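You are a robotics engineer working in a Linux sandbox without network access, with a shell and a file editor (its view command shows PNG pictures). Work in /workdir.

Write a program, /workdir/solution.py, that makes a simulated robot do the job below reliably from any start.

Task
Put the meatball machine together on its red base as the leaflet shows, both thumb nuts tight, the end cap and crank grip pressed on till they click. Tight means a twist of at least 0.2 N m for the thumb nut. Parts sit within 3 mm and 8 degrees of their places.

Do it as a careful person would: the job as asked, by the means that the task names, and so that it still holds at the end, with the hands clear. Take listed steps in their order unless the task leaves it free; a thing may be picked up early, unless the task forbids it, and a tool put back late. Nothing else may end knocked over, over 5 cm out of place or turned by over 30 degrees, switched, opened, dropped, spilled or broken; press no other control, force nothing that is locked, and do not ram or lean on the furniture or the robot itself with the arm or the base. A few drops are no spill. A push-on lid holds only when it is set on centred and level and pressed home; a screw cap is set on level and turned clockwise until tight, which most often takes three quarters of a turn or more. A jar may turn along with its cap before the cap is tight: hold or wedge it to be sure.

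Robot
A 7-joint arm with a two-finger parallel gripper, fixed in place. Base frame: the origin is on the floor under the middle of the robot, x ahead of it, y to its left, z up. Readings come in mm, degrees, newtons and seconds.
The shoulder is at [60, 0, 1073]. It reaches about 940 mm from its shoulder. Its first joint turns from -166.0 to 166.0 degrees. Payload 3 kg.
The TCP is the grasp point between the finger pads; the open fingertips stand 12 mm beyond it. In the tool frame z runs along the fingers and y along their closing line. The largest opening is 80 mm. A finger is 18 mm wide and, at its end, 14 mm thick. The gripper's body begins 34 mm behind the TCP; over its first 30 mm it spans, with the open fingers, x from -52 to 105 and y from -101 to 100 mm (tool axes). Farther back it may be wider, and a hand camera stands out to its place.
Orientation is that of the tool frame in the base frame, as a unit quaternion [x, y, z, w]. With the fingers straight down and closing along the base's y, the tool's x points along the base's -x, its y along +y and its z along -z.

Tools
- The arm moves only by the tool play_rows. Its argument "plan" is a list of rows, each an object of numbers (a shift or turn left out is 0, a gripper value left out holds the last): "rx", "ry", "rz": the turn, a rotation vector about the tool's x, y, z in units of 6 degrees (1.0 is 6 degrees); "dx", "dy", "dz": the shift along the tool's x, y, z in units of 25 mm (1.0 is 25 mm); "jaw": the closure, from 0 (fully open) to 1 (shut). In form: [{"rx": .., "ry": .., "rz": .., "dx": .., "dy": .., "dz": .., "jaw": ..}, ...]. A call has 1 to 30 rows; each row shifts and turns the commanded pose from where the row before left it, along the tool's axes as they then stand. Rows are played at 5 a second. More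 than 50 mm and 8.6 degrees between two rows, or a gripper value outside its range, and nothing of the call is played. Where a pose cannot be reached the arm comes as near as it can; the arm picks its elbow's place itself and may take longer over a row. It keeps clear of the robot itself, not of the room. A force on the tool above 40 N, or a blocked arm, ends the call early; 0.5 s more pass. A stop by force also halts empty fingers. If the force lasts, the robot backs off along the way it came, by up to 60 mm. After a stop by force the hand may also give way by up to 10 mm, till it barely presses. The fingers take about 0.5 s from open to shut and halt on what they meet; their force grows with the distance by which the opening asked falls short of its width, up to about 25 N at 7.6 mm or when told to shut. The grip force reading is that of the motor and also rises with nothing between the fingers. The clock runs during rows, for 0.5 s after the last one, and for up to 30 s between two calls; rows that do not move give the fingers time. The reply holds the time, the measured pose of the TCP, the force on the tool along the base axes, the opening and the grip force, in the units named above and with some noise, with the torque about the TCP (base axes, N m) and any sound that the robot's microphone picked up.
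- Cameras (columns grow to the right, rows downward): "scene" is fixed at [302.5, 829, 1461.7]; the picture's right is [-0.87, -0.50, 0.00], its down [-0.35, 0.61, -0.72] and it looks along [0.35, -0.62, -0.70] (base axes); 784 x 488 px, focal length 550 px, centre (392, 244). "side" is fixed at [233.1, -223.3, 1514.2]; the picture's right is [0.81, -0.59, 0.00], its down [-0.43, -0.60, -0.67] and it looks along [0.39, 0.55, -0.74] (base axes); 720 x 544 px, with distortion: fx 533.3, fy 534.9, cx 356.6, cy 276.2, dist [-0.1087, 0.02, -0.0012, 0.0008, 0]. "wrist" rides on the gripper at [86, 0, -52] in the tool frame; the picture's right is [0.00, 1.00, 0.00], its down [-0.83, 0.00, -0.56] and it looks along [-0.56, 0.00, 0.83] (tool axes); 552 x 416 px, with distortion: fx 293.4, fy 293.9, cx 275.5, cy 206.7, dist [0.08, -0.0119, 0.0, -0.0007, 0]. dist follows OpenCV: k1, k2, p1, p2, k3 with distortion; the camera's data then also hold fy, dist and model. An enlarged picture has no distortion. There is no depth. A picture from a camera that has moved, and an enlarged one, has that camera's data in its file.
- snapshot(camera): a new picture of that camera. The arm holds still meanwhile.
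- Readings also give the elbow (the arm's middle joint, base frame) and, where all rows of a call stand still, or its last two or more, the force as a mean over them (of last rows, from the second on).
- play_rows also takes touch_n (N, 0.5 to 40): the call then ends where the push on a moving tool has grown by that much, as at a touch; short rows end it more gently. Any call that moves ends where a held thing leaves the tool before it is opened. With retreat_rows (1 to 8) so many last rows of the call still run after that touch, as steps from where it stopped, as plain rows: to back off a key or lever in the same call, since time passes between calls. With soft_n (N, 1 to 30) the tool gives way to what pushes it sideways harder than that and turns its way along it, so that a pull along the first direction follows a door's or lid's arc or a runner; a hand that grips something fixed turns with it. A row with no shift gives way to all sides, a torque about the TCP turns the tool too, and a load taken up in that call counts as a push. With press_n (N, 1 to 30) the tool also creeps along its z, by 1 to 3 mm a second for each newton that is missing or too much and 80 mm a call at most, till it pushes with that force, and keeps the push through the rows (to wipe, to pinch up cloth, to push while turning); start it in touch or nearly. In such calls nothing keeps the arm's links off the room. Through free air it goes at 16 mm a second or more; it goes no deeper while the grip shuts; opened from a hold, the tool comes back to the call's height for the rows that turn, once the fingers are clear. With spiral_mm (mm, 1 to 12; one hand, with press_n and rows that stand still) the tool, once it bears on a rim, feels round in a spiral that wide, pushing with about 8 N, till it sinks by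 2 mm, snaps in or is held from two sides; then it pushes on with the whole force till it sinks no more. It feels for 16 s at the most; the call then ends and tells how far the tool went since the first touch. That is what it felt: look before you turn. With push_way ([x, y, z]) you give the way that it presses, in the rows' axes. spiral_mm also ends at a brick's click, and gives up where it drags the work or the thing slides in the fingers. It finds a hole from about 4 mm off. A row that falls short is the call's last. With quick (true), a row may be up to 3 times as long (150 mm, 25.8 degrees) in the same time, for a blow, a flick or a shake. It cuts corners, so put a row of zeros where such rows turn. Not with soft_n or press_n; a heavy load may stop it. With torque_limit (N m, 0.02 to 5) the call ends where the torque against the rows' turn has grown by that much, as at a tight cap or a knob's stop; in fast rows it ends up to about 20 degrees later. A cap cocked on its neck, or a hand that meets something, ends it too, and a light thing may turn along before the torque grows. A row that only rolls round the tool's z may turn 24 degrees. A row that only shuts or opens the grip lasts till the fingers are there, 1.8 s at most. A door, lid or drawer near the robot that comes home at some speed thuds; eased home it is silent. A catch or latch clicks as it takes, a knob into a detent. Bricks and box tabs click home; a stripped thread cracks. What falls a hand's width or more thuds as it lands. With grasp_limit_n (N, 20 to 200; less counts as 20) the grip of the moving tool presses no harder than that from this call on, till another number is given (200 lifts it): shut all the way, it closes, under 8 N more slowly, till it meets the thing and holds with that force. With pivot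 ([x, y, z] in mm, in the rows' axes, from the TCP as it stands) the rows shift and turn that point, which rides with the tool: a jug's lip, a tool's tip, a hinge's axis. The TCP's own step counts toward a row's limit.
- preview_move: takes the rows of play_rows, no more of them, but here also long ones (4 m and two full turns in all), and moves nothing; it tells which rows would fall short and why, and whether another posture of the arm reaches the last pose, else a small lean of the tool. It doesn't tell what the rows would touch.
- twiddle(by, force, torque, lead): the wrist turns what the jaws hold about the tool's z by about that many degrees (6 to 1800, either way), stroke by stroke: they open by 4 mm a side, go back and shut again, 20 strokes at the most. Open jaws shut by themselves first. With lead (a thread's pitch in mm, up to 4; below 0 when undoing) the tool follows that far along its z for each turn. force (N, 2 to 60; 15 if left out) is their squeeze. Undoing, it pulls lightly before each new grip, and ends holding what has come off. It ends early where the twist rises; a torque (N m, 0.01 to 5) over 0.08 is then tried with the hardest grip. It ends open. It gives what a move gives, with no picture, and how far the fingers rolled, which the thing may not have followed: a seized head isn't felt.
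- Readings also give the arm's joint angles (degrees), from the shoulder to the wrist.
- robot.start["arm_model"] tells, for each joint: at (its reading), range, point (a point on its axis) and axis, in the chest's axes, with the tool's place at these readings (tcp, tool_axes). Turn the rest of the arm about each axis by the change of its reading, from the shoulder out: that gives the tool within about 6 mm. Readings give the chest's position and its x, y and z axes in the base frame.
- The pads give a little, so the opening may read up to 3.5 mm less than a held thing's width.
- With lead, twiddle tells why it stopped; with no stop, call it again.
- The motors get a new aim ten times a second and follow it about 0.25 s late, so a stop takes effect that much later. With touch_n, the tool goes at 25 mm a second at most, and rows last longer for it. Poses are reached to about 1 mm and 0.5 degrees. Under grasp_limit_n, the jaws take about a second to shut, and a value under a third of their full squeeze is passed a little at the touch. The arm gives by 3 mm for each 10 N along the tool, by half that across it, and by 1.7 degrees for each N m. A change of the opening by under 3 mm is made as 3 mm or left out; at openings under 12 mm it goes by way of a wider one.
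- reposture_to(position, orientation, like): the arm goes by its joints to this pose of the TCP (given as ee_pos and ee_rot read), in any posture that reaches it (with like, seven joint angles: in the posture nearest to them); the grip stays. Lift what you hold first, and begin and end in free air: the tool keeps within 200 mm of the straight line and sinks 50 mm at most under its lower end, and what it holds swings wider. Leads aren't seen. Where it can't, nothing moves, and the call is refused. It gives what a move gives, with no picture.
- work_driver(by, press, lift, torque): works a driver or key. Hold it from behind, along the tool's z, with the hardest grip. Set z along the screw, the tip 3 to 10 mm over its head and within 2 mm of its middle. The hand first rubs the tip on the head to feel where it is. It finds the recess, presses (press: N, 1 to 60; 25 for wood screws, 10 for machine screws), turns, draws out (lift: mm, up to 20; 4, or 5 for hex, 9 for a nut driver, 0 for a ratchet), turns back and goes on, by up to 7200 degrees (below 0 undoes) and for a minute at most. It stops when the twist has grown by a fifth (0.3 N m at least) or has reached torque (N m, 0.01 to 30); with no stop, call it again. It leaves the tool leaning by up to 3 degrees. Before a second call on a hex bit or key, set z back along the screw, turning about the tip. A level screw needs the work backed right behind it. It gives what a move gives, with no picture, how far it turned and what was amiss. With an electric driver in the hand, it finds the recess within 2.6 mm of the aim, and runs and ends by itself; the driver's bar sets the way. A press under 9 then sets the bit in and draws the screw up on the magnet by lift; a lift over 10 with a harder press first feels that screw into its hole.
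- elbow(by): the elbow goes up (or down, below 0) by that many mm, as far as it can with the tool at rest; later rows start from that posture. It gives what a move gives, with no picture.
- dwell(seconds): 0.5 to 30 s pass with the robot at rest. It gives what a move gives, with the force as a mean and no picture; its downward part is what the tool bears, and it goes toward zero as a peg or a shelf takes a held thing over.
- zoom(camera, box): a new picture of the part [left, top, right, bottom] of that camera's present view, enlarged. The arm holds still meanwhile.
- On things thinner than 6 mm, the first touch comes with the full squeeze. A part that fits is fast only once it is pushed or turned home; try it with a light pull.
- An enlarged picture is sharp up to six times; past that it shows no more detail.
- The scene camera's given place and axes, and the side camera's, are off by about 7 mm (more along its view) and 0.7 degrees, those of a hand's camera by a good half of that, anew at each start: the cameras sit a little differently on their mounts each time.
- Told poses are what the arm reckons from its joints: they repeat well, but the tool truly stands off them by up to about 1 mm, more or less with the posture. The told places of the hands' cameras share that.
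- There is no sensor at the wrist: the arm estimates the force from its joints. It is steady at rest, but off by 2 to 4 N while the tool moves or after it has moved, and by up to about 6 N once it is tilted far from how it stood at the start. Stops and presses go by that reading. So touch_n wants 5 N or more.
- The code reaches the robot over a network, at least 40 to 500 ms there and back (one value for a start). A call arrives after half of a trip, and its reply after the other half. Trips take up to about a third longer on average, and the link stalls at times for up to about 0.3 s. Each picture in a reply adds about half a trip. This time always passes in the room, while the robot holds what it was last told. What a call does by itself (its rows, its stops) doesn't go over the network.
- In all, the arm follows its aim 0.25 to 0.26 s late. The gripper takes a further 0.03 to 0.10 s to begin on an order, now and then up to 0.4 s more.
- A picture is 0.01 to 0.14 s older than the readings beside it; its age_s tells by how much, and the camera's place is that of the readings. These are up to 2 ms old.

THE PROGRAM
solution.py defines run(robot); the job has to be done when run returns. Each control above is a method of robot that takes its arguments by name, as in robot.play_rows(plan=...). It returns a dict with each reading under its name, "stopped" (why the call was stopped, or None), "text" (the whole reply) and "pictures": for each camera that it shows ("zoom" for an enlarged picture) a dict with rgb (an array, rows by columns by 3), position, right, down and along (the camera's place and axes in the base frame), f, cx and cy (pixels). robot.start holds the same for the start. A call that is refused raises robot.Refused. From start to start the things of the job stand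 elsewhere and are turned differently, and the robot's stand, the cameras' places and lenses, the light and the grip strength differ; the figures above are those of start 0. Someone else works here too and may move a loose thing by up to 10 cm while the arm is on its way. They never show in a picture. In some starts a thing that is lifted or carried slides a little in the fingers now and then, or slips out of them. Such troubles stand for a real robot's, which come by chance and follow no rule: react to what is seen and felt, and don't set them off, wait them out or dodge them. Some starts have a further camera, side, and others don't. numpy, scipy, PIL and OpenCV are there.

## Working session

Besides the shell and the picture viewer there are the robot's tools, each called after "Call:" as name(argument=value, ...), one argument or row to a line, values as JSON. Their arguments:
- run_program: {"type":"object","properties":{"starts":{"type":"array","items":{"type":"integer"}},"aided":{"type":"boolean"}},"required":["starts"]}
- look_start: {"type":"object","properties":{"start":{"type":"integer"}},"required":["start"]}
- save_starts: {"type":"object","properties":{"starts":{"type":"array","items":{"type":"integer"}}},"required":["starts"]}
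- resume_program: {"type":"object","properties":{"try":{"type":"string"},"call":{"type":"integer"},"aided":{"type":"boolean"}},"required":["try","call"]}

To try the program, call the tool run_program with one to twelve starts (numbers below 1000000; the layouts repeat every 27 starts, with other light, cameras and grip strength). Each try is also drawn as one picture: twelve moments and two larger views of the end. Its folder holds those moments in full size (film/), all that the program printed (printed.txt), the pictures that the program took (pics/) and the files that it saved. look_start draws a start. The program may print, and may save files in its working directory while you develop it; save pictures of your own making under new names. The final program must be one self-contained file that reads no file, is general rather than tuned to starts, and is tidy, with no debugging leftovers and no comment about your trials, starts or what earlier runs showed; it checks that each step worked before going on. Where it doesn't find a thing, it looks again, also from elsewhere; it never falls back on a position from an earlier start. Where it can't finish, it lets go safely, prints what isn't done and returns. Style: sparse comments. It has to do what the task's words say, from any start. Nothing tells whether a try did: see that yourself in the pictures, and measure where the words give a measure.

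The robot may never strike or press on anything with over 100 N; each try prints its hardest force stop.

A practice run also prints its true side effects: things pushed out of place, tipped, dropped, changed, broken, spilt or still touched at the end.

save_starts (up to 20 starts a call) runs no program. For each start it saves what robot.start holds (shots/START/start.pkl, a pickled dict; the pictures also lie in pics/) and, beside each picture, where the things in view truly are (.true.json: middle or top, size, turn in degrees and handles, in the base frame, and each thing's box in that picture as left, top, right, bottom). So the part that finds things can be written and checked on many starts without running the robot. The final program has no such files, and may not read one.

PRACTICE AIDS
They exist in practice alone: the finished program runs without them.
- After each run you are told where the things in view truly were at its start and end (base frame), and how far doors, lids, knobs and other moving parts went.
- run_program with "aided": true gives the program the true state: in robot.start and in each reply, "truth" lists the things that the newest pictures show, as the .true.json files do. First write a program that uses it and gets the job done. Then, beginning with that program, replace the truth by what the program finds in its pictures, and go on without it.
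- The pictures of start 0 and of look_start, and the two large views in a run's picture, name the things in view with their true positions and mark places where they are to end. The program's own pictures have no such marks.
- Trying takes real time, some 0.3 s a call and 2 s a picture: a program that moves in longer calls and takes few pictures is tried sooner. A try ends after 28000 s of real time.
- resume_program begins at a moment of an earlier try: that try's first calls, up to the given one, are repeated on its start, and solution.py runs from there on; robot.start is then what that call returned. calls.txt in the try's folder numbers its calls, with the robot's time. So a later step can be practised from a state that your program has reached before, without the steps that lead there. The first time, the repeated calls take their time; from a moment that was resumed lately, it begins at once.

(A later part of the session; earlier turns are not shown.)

```bash
cd /workdir; cat dev/p7_arm.py dev/p8_job.py
```

```text
# ---------------------------------------------------------------- moving and looking

class Trouble(Exception):
    """A step didn't go as planned."""


def pose_of(reading):
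    return frame(Rotation.from_quat(reading['ee_rot']).as_matrix(), reading['ee_pos'])


class Arm:
    def __init__(self, robot):
        self.robot, self.reading = robot, robot.start
        self.kinematics = Kinematics(robot.start)
        self.aim = self.pose
        self.mount = Mount()
        self.wide = robot.start['pictures']['wrist']
        self.camera = inv(self.pose) @ View(self.wide, self.mount).told
        self.world = None
        self.held = None

    @property
    def pose(self):
        return pose_of(self.reading)

    @property
    def q(self):
        return np.array(self.reading['joint angles'], float)

    @property
    def width(self):
        return self.reading['width']

    def call(self, control, **arguments):
        try:
            reply = getattr(self.robot, control)(**arguments)
        except self.robot.Refused as refusal:
            raise Trouble(f'{control} was refused: {refusal}') from refusal
        self.reading = {**self.reading, **reply}
        return reply

    def play(self, rows, **options):
        """Plays rows and returns why they were stopped, if they were."""
        for i in range(0, len(rows), 30):
            stopped = self.call('play_rows', plan=rows[i:i + 30], **options)['stopped']
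            if stopped:
                self.aim = self.pose
                return stopped
        return None

    def line(self, *goals, step=40, degrees=8, rest=0, **options):
        rows = []
        for goal in goals:
            n = max(1, math.ceil(max(np.array(gap(self.aim, goal)) / (step, degrees))))
            poses = [blend(self.aim, goal, i / n) for i in range(n + 1)]
            for a, b in zip(poses, poses[1:]):
                move = inv(a) @ b
                values = (*move[:3, 3] / 25, *np.degrees(rotvec(move)) / 6)
                rows.append(dict(zip(('dx', 'dy', 'dz', 'rx', 'ry', 'rz'), map(float, values))))
            self.aim = goal
        return self.play(rows + [{'dz': 0.0}] * rest, **options)

    def creep(self, goal, speed=25, touch=8, clear=False):
        """A straight move that ends at a touch. Returns whether it did; with clear, a touch is a Trouble."""
        distance, twist = gap(self.aim, goal)
        stopped = (distance > 0.3 or twist > 0.2) and self.line(goal, step=speed / 5, degrees=speed / 10, touch_n=touch)
        if stopped and (clear or self.held and self.width < 0.5):
            raise Trouble(f'the move was stopped: {stopped}')
        return bool(stopped)

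    def jaws(self, opening, **options):
        return self.play([{'jaw': float(np.clip(1 - opening / 80, 0, 1))}], **options)

    def settle(self, goal, tolerance=0.5):
        """In free air: takes up what is left between the measured pose and the goal."""
        for _ in range(3):
            distance, twist = gap(self.pose, goal)
            if distance < tolerance and twist < 0.6 * tolerance:
                break
            self.aim = blend(goal, self.pose, 0.7 if distance < 1.2 else 1)
            self.line(goal)

    def repose(self, q):
        goal = self.kinematics.forward(q)
        reply = self.call('reposture_to', position=goal[:3, 3].tolist(), like=q.tolist(),
                          orientation=Rotation.from_matrix(goal[:3, :3]).as_quat().tolist())
        self.aim = goal
        if reply['stopped'] or gap(self.pose, goal)[0] > 5:
            self.aim = self.pose
            raise Trouble(f"the arm didn't get there: {reply['stopped']}")

    def room(self, cloud, q, cap):
        tool = self.kinematics.forward(q)
        cap = min(self.world.hand_room(cloud, tool, self.width, cap), self.world.arm_room(cloud, self.kinematics, q) + 10)
        if self.held:
            cap = self.world.part_room(cloud, shape_of(self.held[0]), tool @ self.held[1], cap)
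        return cap

    def sweep_is_free(self, cloud, a, b, margin):
        """Checks a move by the joints; only its ends may be nearer to things than the margin."""
        span = max(float(np.abs(b - a) @ (13, 13, 8, 9, 5, 5, 2.5)), 1)
        ends = min(margin, self.room(cloud, a, margin) - 2), min(margin, self.room(cloud, b, margin) - 2)
        done = 0
        while done < span:
            room = self.room(cloud, a + (b - a) * done / span, 50)
            if room < min(margin, ends[0] + 0.1 * done, ends[1] + 0.1 * (span - done)):
                return False
            done += max(8, room)
        return True

    def raised(self, q, lift):
        tool = self.kinematics.forward(q)
        inward = unit((self.kinematics.shoulder - tool[:3, 3]) * (1, 1, 0))
        for lean in (0, 0.3, 0.7):
            up = self.kinematics.solve(shift(lift * (EZ + lean * inward)) @ tool, q)
            if up is not None and np.abs(up - q).max() < 60:
                return up
        return None

    def travel(self, q):
        """Goes to a posture by the joints, over whatever is in the way."""
        cloud = self.world.cloud(self.held[:1] if self.held else ())
        here, free = self.q, functools.partial(self.sweep_is_free, cloud, margin=22)
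        lifts = (0, 60, 130, 220)
        starts, ends = ({lift: self.raised(end, lift) if lift else end for lift in lifts} for end in (here, q))
        for up, down in sorted(itertools.product(lifts, lifts), key=lambda p: sum(p) + 50 * np.count_nonzero(p)):
            a, b = starts[up], ends[down]
            if a is not None and b is not None and free(a, b) and free(here, a) and free(b, q):
                for via in [a] * bool(up) + [b] * bool(down) + [q]:
                    self.repose(via)
                return
        raise Trouble('no free way for the arm')

    def effort(self, q):
        return np.abs((q - self.q) * (1.3, 1.3, 1.3, 1, 1, 1, 1)).max() / 90 + self.kinematics.strain(q)

    def vantage(self, target, directions, distances):
        """The easiest posture from which the hand camera sees the target from one of these directions."""
        cloud, options = self.world.cloud(), []
        for distance in distances:
            for way, roll in itertools.product(directions, range(0, 360, 40)):
                camera = shift(target + unit(way) * distance) @ swing(EZ, -unit(way)) @ turn(EZ, roll) @ turn(EX, -8)
                tool = camera @ inv(self.camera)
                if angle(tool[:3, 2], -EZ) < 50:
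                    options.append((gap(tool, self.pose)[1] / 90 + gap(tool, self.pose)[0] / 600, tool))
            found = []
            for _, tool in sorted(options, key=lambda o: o[0]):
                if self.world.hand_room(cloud, tool, 80, 30) >= 30:
                    found += [q for q in self.kinematics.postures(tool)[:1] if self.room(cloud, q, 30) >= 25]
                if len(found) >= 5:
                    break
            if found:
                return min(found, key=self.effort)
            options = []
        return None

    def window(self, points):
        """The part of the hand camera's present picture that holds these points."""
        p = self.wide
        q = apply(inv(self.pose @ self.camera @ self.mount.fix), points)
        xy = np.clip(q[:, :2] / np.maximum(q[:, 2:], 5), -1.2, 1.2)
        r2 = np.sum(xy ** 2, 1, keepdims=True)
        k = p.get('dist', (0, 0))
        uv = xy * (1 + k[0] * r2 + k[1] * r2 ** 2) * p['f'] + (p['cx'], p['cy'])
        size = np.array(p['rgb'].shape[1::-1])
        return np.clip(uv.min(0), 0, size), np.clip(uv.max(0), 0, size), size

    def zoom(self, middle, half, size):
        middle = np.clip(middle, half, size - half)
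        box = np.r_[middle - half, middle + half]
        return self.call('zoom', camera='wrist', box=[int(round(v)) for v in box])['pictures']['zoom']

    def picture(self, points, tiles=1):
        """An enlarged picture of these points, pieced together from up to tiles x tiles pictures."""
        lo, hi, size = self.window(points)
        half = size * np.clip(np.max((hi - lo) / size) / tiles * (1.06 if tiles > 1 else 1), 1 / 6, 1) / 2
        counts = np.clip(np.ceil((hi - lo) / (1.9 * half)), 1, tiles).astype(int)
        middles = [np.linspace(a + h, b - h, n) if n > 1 else [(a + b) / 2] for a, b, h, n in zip(lo, hi, half, counts)]
        shots = [self.zoom(np.array(m), half, size) for m in itertools.product(*middles)]
        view = View(shots[0] if len(shots) == 1 else stitch(shots), self.mount)
        view.blockers = [(fingers(round(self.width)), self.pose)]
        return view


def stitch(shots):
    """Joins pictures that were taken from one pose."""
    focal = float(np.median([s['f'] for s in shots]))
    spans = np.array([[(np.array(corner) - (s['cx'], s['cy'])) / s['f'] for corner in ((0, 0), s['rgb'].shape[1::-1])]
                      for s in shots])
    centre = -spans[:, 0].min(0) * focal
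    size = tuple(int(v) for v in spans[:, 1].max(0) * focal + centre)
    total, weight = 0, 1e-6
    for s in shots:
        k = focal / s['f']
        warp = np.array([[k, 0, centre[0] - k * s['cx']], [0, k, centre[1] - k * s['cy']]])
        fade = cv2.distanceTransform(np.pad(np.ones(np.array(s['rgb'].shape[:2]) - 4, np.uint8), 2), cv2.DIST_C, 3)
        fade = cv2.warpAffine(np.minimum(fade, 12), warp, size)[..., None]
        total = total + fade * cv2.warpAffine(s['rgb'][..., :3], warp, size, flags=cv2.INTER_CUBIC, borderMode=cv2.BORDER_REPLICATE)
        weight = weight + fade
    rgb = cv2.inpaint((total / weight + 0.5).astype(np.uint8), (weight[..., 0] < 0.01).astype(np.uint8), 1, cv2.INPAINT_NS)
    return {**shots[0], 'rgb': rgb, 'f': focal, 'fy': focal, 'cx': centre[0], 'cy': centre[1]}


# ---------------------------------------------------------------- looking around

def box_points(shape, pose, margin=0):
    return apply(pose, list(itertools.product(*zip(shape.lo - margin, shape.hi + margin))))


class Scout:
    WIDE = (((-250, -270, 430), (-270, -50, 0)), ((-300, 20, 450), (-250, -30, 0)), ((0, 20, 470), (0, -30, 0)),
            ((300, 20, 450), (250, -30, 0)), ((250, -270, 430), (270, -50, 0)), ((0, -290, 430), (0, -40, 0)))
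    CLOSE = ((-190, -100, 270), (0, -290, 220), (190, -100, 270), (0, -60, 350))
    AREA = np.array(list(itertools.product(range(-460, 461, 20), range(-280, 241, 20), [0])))

    def __init__(self, arm):
        self.arm = arm

    @property
    def world(self):
        return self.arm.world

    def pictures(self, stations, points):
        """Pictures of some points from stations, each an eye and a target; all are in the base's frame."""
        base, views = self.world.base, []
        for eye, target in stations:
            way = base[:3, :3] @ np.subtract(eye, target)
            distance = np.linalg.norm(way)
            inward = unit((self.arm.kinematics.shoulder - apply(base, eye)) * (1, 1, 0))
            for lean in (0, 0.15, 0.3, 0.5):
                q = self.arm.vantage(apply(base, target), [unit(way) + lean * inward], (distance, 0.88 * distance))
                if q is not None:
                    with contextlib.suppress(Trouble):
                        self.arm.travel(q)
                        views.append(self.arm.picture(apply(base, points), 2))
                    break
        return views

    def set_up(self, start):
        """Finds the base, the camera's true seat, the things that stand around and the parts."""
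        def landmarks(base):
            return [(BASE, base)] + [(SHAPES[kind], base @ shift(HOMES[kind])) for kind in ('carrier plate', 'bridge bar')]

        base = find_base([View(p, Mount()) for p in start['pictures'].values()])
        if base is None:
            raise Trouble("the red base wasn't found")
        self.arm.world = World(base)
        wide = self.pictures(self.WIDE, self.AREA)
        base = find_base(wide)
        base = self.world.base = fit(landmarks(base), wide, (0.3, 0.3, 2, 6, 6, 1), play=2, fine=1) @ base
        self.world.clutter = np.r_[cloth_points(base, wide), leaflet_points(base, wide)]
        points = list(itertools.product((-100, 100), (-200, 65), (0, 20))) + [(x, 0, 195) for x in (-70, 70)]
        close = self.pictures([(eye, (0, -70, 20)) for eye in self.CLOSE], points)
        base = self.world.base = calibrate(landmarks(base), wide + close, self.arm.mount)[0]
        self.world.clutter = np.r_[cloth_points(base, wide), leaflet_points(base, wide)]
        seek(self.world, STEPS, wide, cells_over(base, (-450, -270), (450, 210)))

    def take_stock(self, views, cells):
        """Checks the loose parts that the pictures show, and looks for those that are gone."""
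        world = self.world
        for name in world.loose():
            kind, others = kind_of(name), world.things((name,))
            if support(SHAPES[kind], world.poses[name], views, others)[1] > 8 * SHAPES[kind].reach:
                worth, world.poses[name] = polish(kind, world.poses[name], views, others, (4, 4, 4, 1.5, 1.5, 1))
                if worth < 0.36:
                    del world.poses[name]
        seek(world, [name for name in STEPS if name not in world.poses], views, cells)

    def look_near(self, point):
        x, y, _ = apply(inv(self.world.base), point)
        stations = [((x + dx, y + dy, 340), (x, y, 0)) for dx, dy in ((-150, -40), (0, -170), (150, -40))]
        views = self.pictures(stations, list(itertools.product((x - 160, x + 160), (y - 160, y + 160), [0])))
        self.take_stock(views, cells_over(self.world.base, (x - 150, y - 150), (x + 150, y + 150)))

    def look_everywhere(self):
        views = self.pictures(self.WIDE, self.AREA)
        self.take_stock(views, cells_over(self.world.base, (-450, -270), (450, 210)))

    def find(self, name, last):
        if last is not None:
            self.look_near(last)
        if name not in self.world.poses:
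            self.look_everywhere()
        if name not in self.world.poses:
            raise Trouble(f"the {kind_of(name)} wasn't found")

    def resting(self, name, views, spread):
        """Fits a part where it lies. One that stands flat on the board or the table is taken to be level."""
        kind, others = kind_of(name), self.world.things((name,))
        worth, pose = polish(kind, self.world.poses[name], views, others, spread)
        if angle(pose[:3, 2], EZ) < 5 and kind != 'feed spindle':
            level = about(apply(pose, SHAPES[kind].middle), swing(pose[:3, 2], EZ)) @ pose
            merit, level = polish(kind, level, views, others, (0.02, 0.02, 2, 1, 1, 1))
            if merit > worth - 0.025:
                return merit, level
        return worth, pose


# ---------------------------------------------------------------- the job

TOUCH = 8


class Job:
    def __init__(self, robot):
        self.start = robot.start
        self.arm = Arm(robot)
        self.scout = Scout(self.arm)
        self.shut_in = {}
        self.last_seen = {}

    @property
    def world(self):
        return self.arm.world

    @property
    def planner(self):
        return Planner(self.world, self.arm.kinematics)

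    def carried(self):
        return self.arm.pose @ self.arm.held[1]

    def lose(self, name, point):
        self.last_seen[name] = point
        self.world.poses.pop(name, None)

    def take(self, plan):
        arm, world, name = self.arm, self.world, plan.name
        planned = world.poses[name]
        hold = inv(planned) @ plan.pick.tool
        arm.jaws(plan.pick.opening)
        arm.travel(plan.pick.posture)
        views = []
        for back, spread in ((APPROACH, (5, 5, 5, 3, 3, 2)), (32, (3, 3, 3, 1, 1, 1))):
            arm.creep(world.poses[name] @ hold @ shift(0, 0, -back), clear=True)
            views.append(arm.picture(box_points(shape_of(name), world.poses[name], 8)))
            worth, pose = self.scout.resting(name, views, spread)
            if worth < 0.36:
                self.lose(name, planned[:3, 3])
                raise Trouble(f'the {kind_of(name)} has moved')
            world.poses[name] = pose
            if gap(pose @ hold, plan.pick.tool)[0] > 5 or gap(pose, planned)[1] > 10:
                raise Trouble(f'the {kind_of(name)} lies otherwise than it seemed')
        tool = world.poses[name] @ hold
        arm.creep(tool @ shift(0, 0, -24), clear=True)
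        arm.settle(tool @ shift(0, 0, -24))
        if arm.creep(tool, speed=15) and gap(arm.pose, tool)[0] > 2:
            raise Trouble(f'the fingers met something at the {kind_of(name)}')
        arm.jaws(0)
        if not max(0.5, plan.grip.width - (6 if plan.grip.cost < 5 else 30)) < arm.width < plan.grip.width + 3:
            raise Trouble(f"the fingers didn't get the {kind_of(name)}")
        arm.held = name, inv(hold)
        del world.poses[name]
        arm.creep(shift(plan.lift) @ arm.pose, touch=15, clear=True)
        self.check_hold(arm.picture(box_points(shape_of(name), self.carried(), 10)))

    def check_hold(self, view):
        """Measures how the part sits in the fingers; it may have slid or swung."""
        (name, hold), tool = self.arm.held, self.arm.pose
        kind, others = kind_of(name), self.world.things()
        axes = tool @ shift(0, 0, 3)

        def fitted(start, spread):
            pose = fit([(SHAPES[kind], start)], [view], spread, others, axes, play=0.1) @ start
            return quality(kind, pose, [view], others), pose

        best = fitted(tool @ hold, (1, 3, 1, 1, 0.4, 1))
        for swung in (0, 12, -12, 25, -25, 45, -45):
            if best[0] < 0.45 or not swung:
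                other = fitted(axes @ turn(EY, swung) @ inv(axes) @ tool @ hold, (3, 8, 3, 5, 1, 5))
                best = other if other[0] > best[0] + 0.04 else best
        if best[0] < 0.25:
            raise Trouble(f"the {kind} isn't seen in the fingers")
        self.arm.held = name, inv(tool) @ best[1]
        view.blockers.append((SHAPES[kind], best[1]))

    def bring(self, goal, final):
        """Carries the held part to above a goal. Returns how it will sit there, and the hand's stand."""
        name, hold = self.arm.held
        turns = likenesses(kind_of(name))
        site, grip = self.planner.target(name, goal, final), Grip(0, inv(hold), self.arm.width + 1.5)
        stand = site.stand(grip, turns[:1]) or site.stand(grip, turns)
        if not stand:
            raise Trouble(f"the {kind_of(name)} can't be set down as it is held")
        self.arm.travel(stand.posture)
        return stand.tool @ hold, stand, site.lift[-1]

    def let_go(self, stand, rise):
        arm = self.arm
        name, pose = arm.held[0], self.carried()
        arm.jaws(stand.opening)
        arm.held, self.world.poses[name] = None, pose
        arm.creep(shift(rise) @ arm.pose, clear=True)

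    def lay_down(self, goal):
        arm, name = self.arm, self.arm.held[0]
        goal, stand, rise = self.bring(goal, False)
        self.check_hold(arm.picture(box_points(shape_of(name), self.carried(), 10)))
        tool = goal @ inv(arm.held[1])
        arm.creep(shift(8 * EZ) @ tool)
        arm.creep(shift(-2 * EZ) @ tool, speed=10)
        self.let_go(stand, rise)
        view = arm.picture(box_points(shape_of(name), self.world.poses[name], 25))
        worth, self.world.poses[name] = self.scout.resting(name, [view], (5, 5, 8, 4, 4, 1))
        if worth < 0.36:
            self.lose(name, goal[:3, 3])

    def gates(self, name, goal, views):
        """The poses in which a part passes into each of its mates, from where the pictures show them."""
        world = self.world
        drift = fit(world.machine(), views, (0.1, 0.1, 0.2, 1.2, 1.2, 0.5), play=0.2)
        gates = []
        for mate, height in STEPS[name].gates.items():
            point = apply(drift @ world.base, (*STEPS[name].seat[:2], height))
            if mate != 'base':
                others = [(shape, drift @ pose) for shape, pose in world.things((mate,))]
                pose = drift @ world.poses[mate]
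                pose = fit([(shape_of(mate), pose)], views, (0.5, 0.5, 0.5, 0.8, 0.8, 0.2), others, play=0.1) @ pose
                point = apply(pose, np.subtract((*STEPS[name].seat[:2], height), STEPS[mate].seat) * (0, 0, 1)
                              + ((65, 0, 0) if mate == 'crank' else 0))
            gates.append(frame(goal[:3, :3], point))
        return gates

    def line_up(self, name, goal, views):
        """Hovers with the held part just over its mate, till pictures show it to be in line."""
        arm, shape = self.arm, shape_of(name)
        for _ in range(4):
            gates = self.gates(name, goal, views[-2:])
            hover = shift(7 * EZ) @ gates[0] @ inv(arm.held[1])
            distance, twist = gap(arm.pose, hover)
            if distance < 0.7 and twist < 0.8 and len(views) > 1:
                break
            if distance > 12:
                arm.creep(frame(hover[:3, :3], (*hover[:2, 3], max(arm.pose[2, 3], hover[2, 3]))), clear=True)
            arm.creep(hover, clear=True)
            arm.settle(hover)
            views.append(arm.picture(np.r_[box_points(shape, self.carried(), 6), box_points(shape, shift(-25 * EZ) @ gates[0], 15)]))
            self.check_hold(views[-1])
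        return gates

    def lower(self, name, gates):
        """Lowers the held part through its gates. Returns how far above its seat it stopped."""
        arm, heights = self.arm, list(STEPS[name].gates.values())
        seat = shift((STEPS[name].seat[2] - heights[-1]) * EZ) @ gates[-1]
        path = [(shift(-4 * EZ) @ gates[0], 10)]
        if len(gates) > 1:
            path += [(shift((heights[1] - heights[0] + 3) * EZ) @ gates[0], 15), (shift(EZ) @ gates[1], 8)]
        if path[-1][0][2, 3] > seat[2, 3] + 12:
            path.append((shift(6 * EZ) @ seat, 20))
        path = [(pose, speed) for pose, speed in path if pose[2, 3] > seat[2, 3]] + [(shift(-2.5 * EZ) @ seat, 10)]
        for pose, speed in path:
            if arm.creep(pose @ inv(arm.held[1]), speed=speed):
                break
        return self.carried()[2, 3] - seat[2, 3]

    def put_in(self, goal):
        arm, name = self.arm, self.arm.held[0]
        goal, stand, rise = self.bring(goal, True)
        views = [arm.picture(np.r_[box_points(shape_of(name), self.carried(), 6), box_points(shape_of(name), goal, 30)])]
        self.check_hold(views[0])
        for _ in range(3):
            gates = self.line_up(name, goal, views)
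            short = self.lower(name, gates)
            if short < 2 or kind_of(name) in ('thumb nut', 'end cap', 'crank grip'):
                break
            arm.creep(shift((gates[0][2, 3] + 7 - self.carried()[2, 3]) * EZ) @ arm.pose, touch=15, clear=True)
            views = [arm.picture(box_points(shape_of(name), self.carried(), 25))]
            self.check_hold(views[0])
        else:
            raise Trouble(f"the {kind_of(name)} didn't go in")
        if kind_of(name) == 'thumb nut':
            self.tighten()
        self.let_go(stand, rise)
        self.inspect(name)

    def tighten(self):
        for _ in range(4):
            reply = self.arm.call('twiddle', by=1800, force=20, torque=0.3, lead=1)
            self.arm.aim = self.arm.pose
            if reply['stopped']:
                break

    def inspect(self, name):
        """Checks in a picture that a part sits in its place, and notes it as fitted."""
        world, kind = self.world, kind_of(name)
        seat = world.seat(name)
        view = self.arm.picture(box_points(SHAPES[kind], seat, 30))
        left = world.poses.pop(name)
        drift = fit(world.machine(), [view], (0.1, 0.1, 0.2, 1.2, 1.2, 0.5), [(SHAPES[kind], left)], play=0.2)
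        others = [(shape, drift @ pose) for shape, pose in world.things()]
        start = frame(swing(left[:3, 2], EZ)[:3, :3] @ left[:3, :3], (drift @ seat)[:3, 3])
        worth, pose = polish(kind, start, [view], others, (1.5, 1.5, 3, 1, 1, 0.7))
        world.poses[name] = inv(drift) @ pose
        world.fitted.append(name)

    def advance(self, name):
        """Makes one move toward having a part in its place."""
        for other in [other for other in STEPS if other not in self.world.poses]:
            self.scout.find(other, self.last_seen.get(other))
        planner, plan = self.planner, None
        self.shut_in.pop(name, None)
        for other, cost in list(self.shut_in.items()):
            source = planner.source(other)
            plan = planner.hardship(source) < cost - 2 and planner.lay_aside(source)
            if plan:
                del self.shut_in[other]
                break
        plan = plan or planner.next_move(name)
        if not plan:
            raise Trouble(f"no way was found to take the {kind_of(name)}")
        self.take(plan)
        (self.put_in if plan.final else self.lay_down)(plan.goal)

    def assemble(self):
        for name in STEPS:
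            while name not in self.world.fitted:
                self.advance(name)

    def run(self):
        self.scout.set_up(self.start)
        self.shut_in = self.planner.shut_in()
        self.assemble()


def run(robot):
    Job(robot).run()
```

```bash
cd /workdir; cat dev/p0_head.py dev/p1_solids.py dev/p2_parts.py
```

```text
"""Puts the meatball machine together. Lengths are in mm, angles in degrees, poses are 4x4 matrices."""
import collections
import contextlib
import copy
import functools
import itertools
import math

import cv2
import numpy as np
from scipy.spatial.transform import Rotation

EX, EY, EZ = np.eye(3)


def unit(v):
    v = np.asarray(v, float)
    return v / np.maximum(np.linalg.norm(v, axis=-1, keepdims=True), 1e-12)


def frame(rot=None, at=(0, 0, 0)):
    pose = np.eye(4)
    if rot is not None:
        pose[:3, :3] = rot
    pose[:3, 3] = at
    return pose


def shift(x, y=None, z=None):
    return frame(at=x if y is None else (x, y, z))


def spin(vector):
    return frame(cv2.Rodrigues(np.asarray(vector, float))[0])


def turn(axis, degrees):
    return spin(unit(axis) * math.radians(degrees))


def inv(pose):
    return frame(pose[:3, :3].T, -pose[:3, :3].T @ pose[:3, 3])


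def apply(pose, points):
    return np.asarray(points, float) @ pose[:3, :3].T + pose[:3, 3]


def rotvec(pose):
    return Rotation.from_matrix(pose[:3, :3]).as_rotvec()


def angle(a, b):
    return math.degrees(math.acos(np.clip(unit(a) @ unit(b), -1, 1)))


def swing(a, b):
    """The shortest turn that takes direction a to direction b."""
    axis = np.cross(a, b)
    if np.linalg.norm(axis) < 1e-9:
        axis = np.cross(a, EX if abs(a[0]) < 0.9 else EY)
    return turn(axis, angle(a, b))


def about(point, pose):
    return shift(point) @ pose @ shift(-np.asarray(point, float))


def blend(a, b, share):
    pose = a @ spin(rotvec(inv(a) @ b) * share)
    pose[:3, 3] = a[:3, 3] + (b[:3, 3] - a[:3, 3]) * share
    return pose


def gap(a, b):
    return np.linalg.norm(a[:3, 3] - b[:3, 3]), math.degrees(np.linalg.norm(rotvec(inv(a) @ b)))


def heading(pose):
    return math.degrees(math.atan2(pose[1, 0], pose[0, 0]))


def wrap(degrees, period=360):
    return (degrees + period / 2) % period - period / 2


# ---------------------------------------------------------------- solids

def within(points, lo, hi):
    for axis in (2, 0, 1):
        column = points[:, axis]
        points = points[(column > lo[axis]) & (column < hi[axis])]
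    return points


def segment_points(a, b, step):
    a, b = np.asarray(a, float), np.asarray(b, float)
    n = max(1, round(np.linalg.norm(b - a) / step))
    return a + ((np.arange(n) + 0.5) / n)[:, None] * (b - a), np.tile(unit(b - a), (n, 1))


class Lathe:
    """A solid of revolution about z. Its (r, z) outline runs outward along the bottom, then up."""
    CELL, RIM = 0.1, 4

    def __init__(self, outline, at=(0, 0), smooth=()):
        self.outline, self.at, self.smooth = np.array(outline, float), np.array([*at, 0.0]), smooth
        self.radius, self.top = self.outline.max(0)
        self.bottom = self.outline[:, 1].min()
        self.lo = self.at + (-self.radius, -self.radius, self.bottom)
        self.hi = self.at + (self.radius, self.radius, self.top)
        self.corner = np.array([-self.radius - self.RIM, self.bottom - self.RIM])
        size = np.array([2 * self.radius, self.top - self.bottom]) + 2 * self.RIM
        mask = np.zeros((size[::-1] / self.CELL).astype(int) + 1, np.uint8)
        for side in (1, -1):
            cv2.fillPoly(mask, [np.round((self.outline * (side, 1) - self.corner) / self.CELL).astype(np.int32)], 1)
        self.table = self.CELL * (cv2.distanceTransform(1 - mask, cv2.DIST_L2, 5)
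                                  - np.maximum(cv2.distanceTransform(mask, cv2.DIST_L2, 5) - 1, 0))

    def distance(self, p):
        r, z = np.hypot(p[..., 0] - self.at[0], p[..., 1] - self.at[1]), p[..., 2]
        rc = np.minimum(r, self.radius + self.RIM - self.CELL)
        zc = np.clip(z, self.bottom - self.RIM, self.top + self.RIM - self.CELL)
        near = self.table[((zc - self.corner[1]) / self.CELL + 0.5).astype(int),
                          ((rc - self.corner[0]) / self.CELL + 0.5).astype(int)]
        return near + np.hypot(r - rc, z - zc)

    def creases(self, step):
        for i, (r, z) in enumerate(self.outline):
            if r > 0 and i not in self.smooth:
                a = np.linspace(0, 2 * np.pi, max(8, round(2 * np.pi * r / step)), endpoint=False)
                yield (self.at + np.c_[r * np.cos(a), r * np.sin(a), np.full(len(a), z)],
                       np.c_[-np.sin(a), np.cos(a), 0 * a])

    def limbs(self, eye, step):
        x, y, height = eye - self.at
        for (r0, z0), (r1, z1) in zip(self.outline, np.roll(self.outline, -1, 0)):
            if z1 - z0 < max(0.5, step / 2):
                continue
            cosine = (r0 + (r0 - r1) / (z1 - z0) * (z0 - height)) / max(math.hypot(x, y), 1e-6)
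            if abs(cosine) < 0.98:
                for side in (1, -1):
                    a = math.atan2(y, x) + side * math.acos(cosine)
                    c, s = math.cos(a), math.sin(a)
                    yield segment_points(self.at + (r0 * c, r0 * s, z0), self.at + (r1 * c, r1 * s, z1), step)


class Block:
    def __init__(self, lo, hi):
        self.lo, self.hi = np.array(lo, float), np.array(hi, float)

    def distance(self, p):
        d = np.abs(p - (self.lo + self.hi) / 2) - (self.hi - self.lo) / 2
        x, y, z = d[..., 0], d[..., 1], d[..., 2]
        outside = np.sqrt(np.maximum(x, 0) ** 2 + np.maximum(y, 0) ** 2 + np.maximum(z, 0) ** 2)
        return outside + np.minimum(np.maximum(np.maximum(x, y), z), 0)

    def creases(self, step):
        for axis in range(3):
            for picks in ((0, 0), (0, 1), (1, 0), (1, 1)):
                a = np.where(np.insert(picks, axis, 0), self.hi, self.lo)
                yield segment_points(a, np.where(np.insert(picks, axis, 1), self.hi, self.lo), step)

    def limbs(self, eye, step):
        return ()


class Flight:
    """The right-handed blade of an auger."""

    def __init__(self, radius, start, pitch, turns, thickness, phase):
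        self.radius, self.start, self.pitch, self.turns = radius, start, pitch, turns
        self.half, self.phase = thickness / 2, math.radians(phase)
        self.lo = np.array([-radius, -radius, start - self.half])
        self.hi = np.array([radius, radius, start + pitch * turns + self.half])

    def distance(self, p):
        share = (np.arctan2(p[..., 1], p[..., 0]) - self.phase) / (2 * np.pi) % 1
        lap = np.clip(np.round((p[..., 2] - self.start) / self.pitch - share), 0, np.floor(self.turns - share))
        off = np.abs(p[..., 2] - self.start - (lap + share) * self.pitch) - self.half
        out = np.hypot(p[..., 0], p[..., 1]) - self.radius
        return np.hypot(np.maximum(off, 0), np.maximum(out, 0)) + np.minimum(np.maximum(off, out), 0)

    def creases(self, step):
        t = np.linspace(1e-3, self.turns - 1e-3, round(2 * np.pi * self.radius * self.turns / step))
        a = 2 * np.pi * t + self.phase
        along = unit(np.c_[-np.sin(a), np.cos(a), np.full(len(t), self.pitch / (2 * np.pi * self.radius))])
        for side in (self.half, -self.half):
            rim = np.c_[self.radius * np.cos(a), self.radius * np.sin(a), self.start + t * self.pitch + side]
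            yield rim, along
            for end in rim[[0, -1]]:
                yield segment_points(end * (0, 0, 1), end, step)

    def limbs(self, eye, step):
        return ()


class Shape:
    def __init__(self, solids, holes=()):
        self.solids, self.holes = solids, holes
        self.lo = np.min([s.lo for s in solids], 0)
        self.hi = np.max([s.hi for s in solids], 0)
        self.middle = (self.lo + self.hi) / 2
        self.reach = np.linalg.norm(self.hi - self.lo) / 2
        self.cache = {}

    def distance(self, p):
        d = self.solids[0].distance(p)
        for solid in self.solids[1:]:
            d = np.minimum(d, solid.distance(p))
        for hole in self.holes:
            d = np.maximum(d, -hole.distance(p))
        return d

    def nearest(self, points, cap):
        """The least distance of some points from the solids, up to a cap."""
        points = within(points, self.lo - cap, self.hi + cap)
        if self.holes or not len(points):
            return self.distance(points).min(initial=cap)
        for solid in self.solids:
            near = within(points, solid.lo - cap, solid.hi + cap)
            if len(near):
                cap = min(cap, solid.distance(near).min())
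        return cap

    def normals(self, points):
        return unit(np.stack([self.distance(points + e) - self.distance(points - e) for e in 0.3 * np.eye(3)], -1))

    def skin(self, step=3.0):
        """Points all over the surface."""
        if ('skin', step) not in self.cache:
            grids = [np.stack(np.meshgrid(*(np.linspace(a - 0.4, b + 0.4, int((b - a) / step) + 2)
                                            for a, b in zip(s.lo, s.hi))), -1).reshape(-1, 3) for s in self.solids]
            points = np.concatenate([g[np.abs(s.distance(g)) < 0.6 * step] for g, s in zip(grids, self.solids)])
            points -= self.normals(points) * self.distance(points)[:, None]
            self.cache['skin', step] = points[np.abs(self.distance(points)) < 0.3]
        return self.cache['skin', step]

    def on_skin(self, pieces):
        pieces = list(pieces) or [(np.zeros((0, 3)), np.zeros((0, 3)))]
        points, tangents = (np.concatenate(c) for c in zip(*pieces))
        keep = np.abs(self.distance(points)) < 0.25
        return points[keep], tangents[keep]

    def edges(self, eye, step):
        """Points on the creases and on the limbs seen from the eye, with their tangents."""
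        if step not in self.cache:
            self.cache[step] = self.on_skin(c for s in (*self.solids, *self.holes) for c in s.creases(step))
        limbs = self.on_skin(c for s in self.solids for c in s.limbs(eye, step))
        return (np.concatenate(c) for c in zip(self.cache[step], limbs))

    def sketch(self, way, count=64):
        """A fixed number of the edge points, and their tangents, that show from about this direction."""
        key = tuple(np.round(way * 5).astype(int))
        if key not in self.cache:
            eye = self.middle + 500 * unit(key)
            points, tangents = self.edges(eye, 1.0)
            keep = np.flatnonzero(np.abs(tangents @ unit(key)) < 0.95)[::max(1, len(points) // 500)]
            keep = keep[~self.hides(points[keep], eye)]
            self.cache[key] = np.array([points, tangents])[:, keep[np.linspace(0, len(keep) - 1, count).astype(int)]]
        return self.cache[key]

    def hides(self, points, eye):
        """Which points have this shape between them and the eye."""
        rays = unit(eye - points)
        with np.errstate(divide='ignore', invalid='ignore'):
            ends = (np.array([self.lo, self.hi])[:, None] - points) / rays
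        t = np.maximum(np.nanmax(ends.min(0), 1), 0.3)
        last = np.minimum(np.nanmin(ends.max(0), 1), np.linalg.norm(eye - points, axis=1))
        hidden = np.zeros(len(points), bool)
        live = np.flatnonzero(t < last)
        for i in range(60):
            if not len(live):
                break
            d = self.distance(points[live] + rays[live] * t[live, None])
            hidden[live] = d < -0.12
            t[live] += np.maximum(d, 0.5 + 0.08 * i)
            live = live[(d >= -0.12) & (t[live] < last[live])]
        return hidden


# ---------------------------------------------------------------- the kit
# The base's frame: origin under its middle, x toward the right post, y away from the label.

POST = 66
BOARD_HEIGHT = 750
DOWN = frame(np.diag([-1.0, 1, -1]))


def rod(radius, bottom, top, at=(0, 0)):
    return Lathe([(0, bottom), (radius, bottom), (radius, top), (0, top)], at)


def tube(inner, outer, bottom, top, at=(0, 0)):
    return Lathe([(inner, bottom), (outer, bottom), (outer, top), (inner, top)], at)


def plate(half_width, middle, end):
    def hole(radius, x):
        r = radius + 1
        return Lathe([(0, -1), (r, -1), (r, 0), (radius, 1), (radius, 7), (r, 8), (r, 9), (0, 9)], (x, 0))
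    return Shape([Block((-80, -half_width, 0), (80, half_width, 8))], [hole(middle, 0), hole(end, POST), hole(end, -POST)])


BASE = Shape([Block((-90, -55, 0), (90, 55, 13.5)),
              Lathe([(27, 13), (31.5, 13), (31.5, 16.5), (28.5, 16.5), (27, 15)]),
              *(Lathe([(0, 13), (9, 13), (9, 71.6), (6, 71.6), (6, 167), (5, 168), (3, 168), (3, 187.5), (2, 189), (0, 189)],
                      (x, 0)) for x in (POST, -POST))])
BOARD = Shape([Block((-360, -195, -10), (360, 125, 0))])
RED_DRAWINGS = np.array([(-161, 197), (-83, 198), (2, 197), (82, 153), (-79, 107), (82, 108), (162, 112), (31, 85), (82, 69),
                         (162, 48), (82, 23), (-160, 18), (-89, 15), (-18, 12)])
HOLDERS = Shape([tube(20.5, 24.5, 0, 18, (-230, -145)), tube(20.5, 24.5, 0, 30, (-230, -35)), rod(15, 0, 8, (-310, -145)),
                 rod(5, 0, 10, (160, -60)), Block((166, 15, 0), (174, 55, 8)), Block((216, 15, 0), (224, 55, 8)),
                 *(Block((x - 4, y - w, 0), (x + 4, y + w, 12)) for x in (-45, 45) for y, w in ((-107, 27), (-173, 14)))])

SHAPES = {
    'catch cup': Shape([Lathe([(0, 0), (24.8, 0), (28, 34), (26.9, 34), (23.9, 2), (0, 2)])]),
    'carrier plate': plate(27, 20.6, 6.45),
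    'nozzle': Shape([Lathe([(9.4, 0), (12.6, 0), (20, 10.5), (20, 16), (28, 16), (28, 32), (25.9, 32), (24.5, 30.5),
                            (24.5, 20.4), (16.9, 20.4), (16.9, 16)])]),
    'die plate': Shape([tube(18.5, 23.9, 0, 4), Lathe([(3.6, 0), (8, 0), (8, 18), (5, 18), (3.6, 16.6)]),
                        *(Block(lo, hi) for a, b in ((7, 20), (-20, -7))
                          for lo, hi in (((a, -3, 0), (b, 3, 3.9)), ((-3, a, 0), (3, b, 3.9))))]),
    'barrel': Shape([Lathe([(21.4, 0), (23, 0), (23.9, 1.7), (23.9, 50.3), (23, 52), (21.4, 52), (20.6, 51), (20.6, 1)])]),
    'feed spindle': Shape([Lathe([(0, 0), (1.4, 0), (3, 4), (3, 9.2), (6, 9.2), (6, 99), (2.9, 99), (2.9, 119), (2.1, 120),
                                  (0, 120)]), Block((-3.9, -3.9, 99), (3.9, 3.9, 109)), Flight(19.6, 12.7, 17, 2.25, 3.2, 0)]),
    'hopper': Shape([Lathe([(25.4, 0), (27.5, 0), (27.5, 11), (47, 24), (47, 31), (43.9, 31), (43.9, 24.7), (20.6, 10.4),
                            (20.6, 8.5), (24.6, 8.5), (24.6, 1)])]),
    'bridge bar': plate(14, 9, 3.45),
    'bearing bush': Shape([Lathe([(6.4, 0), (8.7, 0), (8.7, 7), (12, 7), (12, 24), (7, 24), (6.4, 23.2)])]),
    'thumb nut': Shape([Lathe([(3.2, 0), (8, 0), (8, 4), (12.3, 4), (12.3, 14), (3.2, 14)])]),
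    'crank': Shape([Block((-10.8, -10.8, 0), (10.8, 10.8, 10)), Block((10, -7.6, 0.1), (73.6, 7.6, 8.3)),
                    Lathe([(0, 8), (3.9, 8), (3.9, 33), (3, 34.2), (0, 34.2)], (65, 0))],
                   [Block((-4.7, -4.7, -0.2), (4.7, 4.7, 10.2))]),
    'end cap': Shape([Lathe([(4.3, 0), (9, 0), (9, 13), (6, 16), (0, 16), (0, 11), (3, 11), (3, 1.3)])]),
    'crank grip': Shape([Lathe([(5.4, 0), (10, 0), (10, 26), (11.4, 32), (10.5, 39), (6.1, 42), (0, 42), (0, 25), (4, 25),
                                (4, 1.4)], smooth=(2, 3))]),
}
ROUND = ('catch cup', 'nozzle', 'barrel', 'hopper', 'bearing bush', 'thumb nut', 'end cap', 'crank grip')
FLAT = ('crank', 'carrier plate', 'bridge bar')
REVERSIBLE = ('barrel', 'carrier plate', 'bridge bar')
# Where the board has a holder for a part.
HOMES = {'carrier plate': (0, -107, 11.5), 'bridge bar': (0, -173, 11.5), 'feed spindle': (-230, -35, 0)}
COLOURS = {'die plate': 'brass', 'bearing bush': 'brass', 'end cap': 'red', 'bridge bar': 'red',
           'thumb nut': 'black', 'crank grip': 'black'}
# Tilts, and rolls about the part's own axis, in which it is looked for: the usual ones, then the others.
RESTS = {
    'hopper': (((0, 8), (0,)), ((16, 24, 32, 150, 160, 170, 180), (0,))),
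    'die plate': (((0, 14), (0, 30, 60)), ((28, 42, 90, 140, 155, 170), (0, 30, 60))),
    'nozzle': (((0, 12), (0,)), ((24, 36, 48, 60, 75, 90, 110, 165, 180), (0,))),
    'barrel': (((0, 12), (0,)), ((24, 78, 90, 102), (0,))),
    'catch cup': (((0, 12), (0,)), ((24, 36, 72, 84, 96, 165, 180), (0,))),
    'bearing bush': (((0,), (0,)), ((25, 70, 90, 110, 155, 180), (0,))),
    'thumb nut': (((0,), (0,)), ((25, 60, 90, 155, 180), (0,))),
    'end cap': (((0, 90), (0,)), ((25, 60, 120, 155, 180), (0,))),
    'crank grip': (((0, 86), (0,)), ((20, 68, 104, 180), (0,))),
    'crank': (((0,), (0,)), ((-20, -10, 0, 10, 20), (0, 90, 180, 270))),
    'feed spindle': (((0, 100), (0, 90, 180, 270)), ((15, 80, 90, 110), (0, 90, 180, 270))),
    'carrier plate': (((0,), (0,)), ((0, 10), (-20, 0, 20, 90))),
    'bridge bar': (((0,), (0,)), ((0, 10), (-20, 0, 20, 90))),
}
# Tilts in which a part can be laid aside, where there is another than upright.
STANCES = {'catch cup': (0, 85), 'nozzle': (0, 67), 'barrel': (0, 90), 'feed spindle': (101,), 'bearing bush': (0, 90),
           'thumb nut': (0, 90), 'end cap': (0, 90), 'crank grip': (0, 87)}

# Where the pads can bear on a part: its width there, and the strip's range in x and z, in a frame whose y crosses it.
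Strip = collections.namedtuple('Strip', 'width x z cost at tilts', defaults=(0, np.eye(4), range(-170, 181, 10)))


def endwise(length, radius):
    return Strip(length, (0, 0), (-radius, radius), 4, shift(0, 0, length / 2) @ turn(EX, 90), (0,))


STRIPS = {
    'catch cup': [Strip(55.5, (0, 0), (18, 34)), Strip(4, (0, 0), (20, 34), 3, shift(0, 26.3, 0)), endwise(34, 24)],
    'carrier plate': [Strip(8.5, (0, 0), (0, 8), 0, shift(0, 22.75, 0), range(-40, 41, 10)),
                      Strip(54, (-60, 60), (0, 8), 0, tilts=range(-40, 41, 10))],
    'nozzle': [Strip(56, (0, 0), (16, 32)), Strip(5.4, (0, 0), (21, 32), 3, shift(0, 25.3, 0))],
    'die plate': [Strip(16, (0, 0), (5, 18)), Strip(47.8, (0, 0), (0, 4))],
    'barrel': [Strip(47.8, (0, 0), (10, 51)), Strip(5.6, (0, 0), (36, 51), 3, shift(0, 21.1, 0)), endwise(52, 23)],
    'feed spindle': [Strip(12, (0, 0), (56, 99)), Strip(6, (0, 0), (111, 119), 3), Strip(39.2, (0, 0), (20, 42), 5),
                     *(Strip(width, (0, 0), (-3, 3), 7, shift(0, 0, 32) @ turn(EX, skew))
                       for width, skew in ((47, 22), (47, -22), (51, 45), (51, -45)))],
    'hopper': [Strip(4, (0, 0), (24.5, 31), 0, shift(0, 45, 0))],
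    'bridge bar': [Strip(28, (-60, 60), (0, 8), tilts=range(-40, 41, 10))],
    'bearing bush': [Strip(24, (0, 0), (7, 24)), endwise(24, 8)],
    'thumb nut': [Strip(24.6, (0, 0), (4, 14)), endwise(14, 8)],
    'crank': [*(Strip(width, x, z, 0, turn(EZ, yaw), range(-60, 61, 10))
                for yaw, sign in ((0, 1), (180, -1))
                for width, x, z in ((15, sorted((20 * sign, 50 * sign)), (0, 8)), (21.6, (-7, 8), (0, 10)))),
              *(Strip(7.8, (0, 0), (16, 33), 4, shift(65, 0, 0) @ turn(EZ, yaw), range(-100, 101, 20)) for yaw in range(0, 360, 45))],
    'end cap': [Strip(18, (0, 0), (0, 13)), endwise(16, 6)],
    'crank grip': [Strip(20, (0, 0), (2, 26)), Strip(22.4, (0, 0), (29, 39)), endwise(42, 6)],
}
BALANCE = {'feed spindle': (0, 0, 48), 'crank': (28, 0, 6)}

# The leaflet's steps: each part's seat on the base, and the heights at which it begins to fit onto other parts.
Step = collections.namedtuple('Step', 'seat gates')
STEPS = {
    'catch cup': Step((0, 0, 13.5), {'base': 16.5}),
    'carrier plate': Step((0, 0, 71.6), {'base': 189}),
    'nozzle': Step((0, 0, 63.6), {'carrier plate': 79.6}),
    'die plate': Step((0, 0, 84), {'nozzle': 95.6}),
    'barrel': Step((0, 0, 88), {'nozzle': 95.6}),
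    'feed spindle': Step((0, 0, 92), {'barrel': 135}),
    'hopper': Step((0, 0, 131.5), {'barrel': 140}),
    'bridge bar': Step((0, 0, 168), {'feed spindle': 205, 'base': 189}),
    'bearing bush': Step((0, 0, 169), {'feed spindle': 212, 'bridge bar': 176}),
    'thumb nut 1': Step((POST, 0, 176), {'base': 189}),
    'thumb nut 2': Step((-POST, 0, 176), {'base': 189}),
    'crank': Step((0, 0, 193), {'feed spindle': 212}),
    'end cap': Step((0, 0, 203), {'feed spindle': 212}),
    'crank grip': Step((65, 0, 203), {'crank': 227}),
}
```

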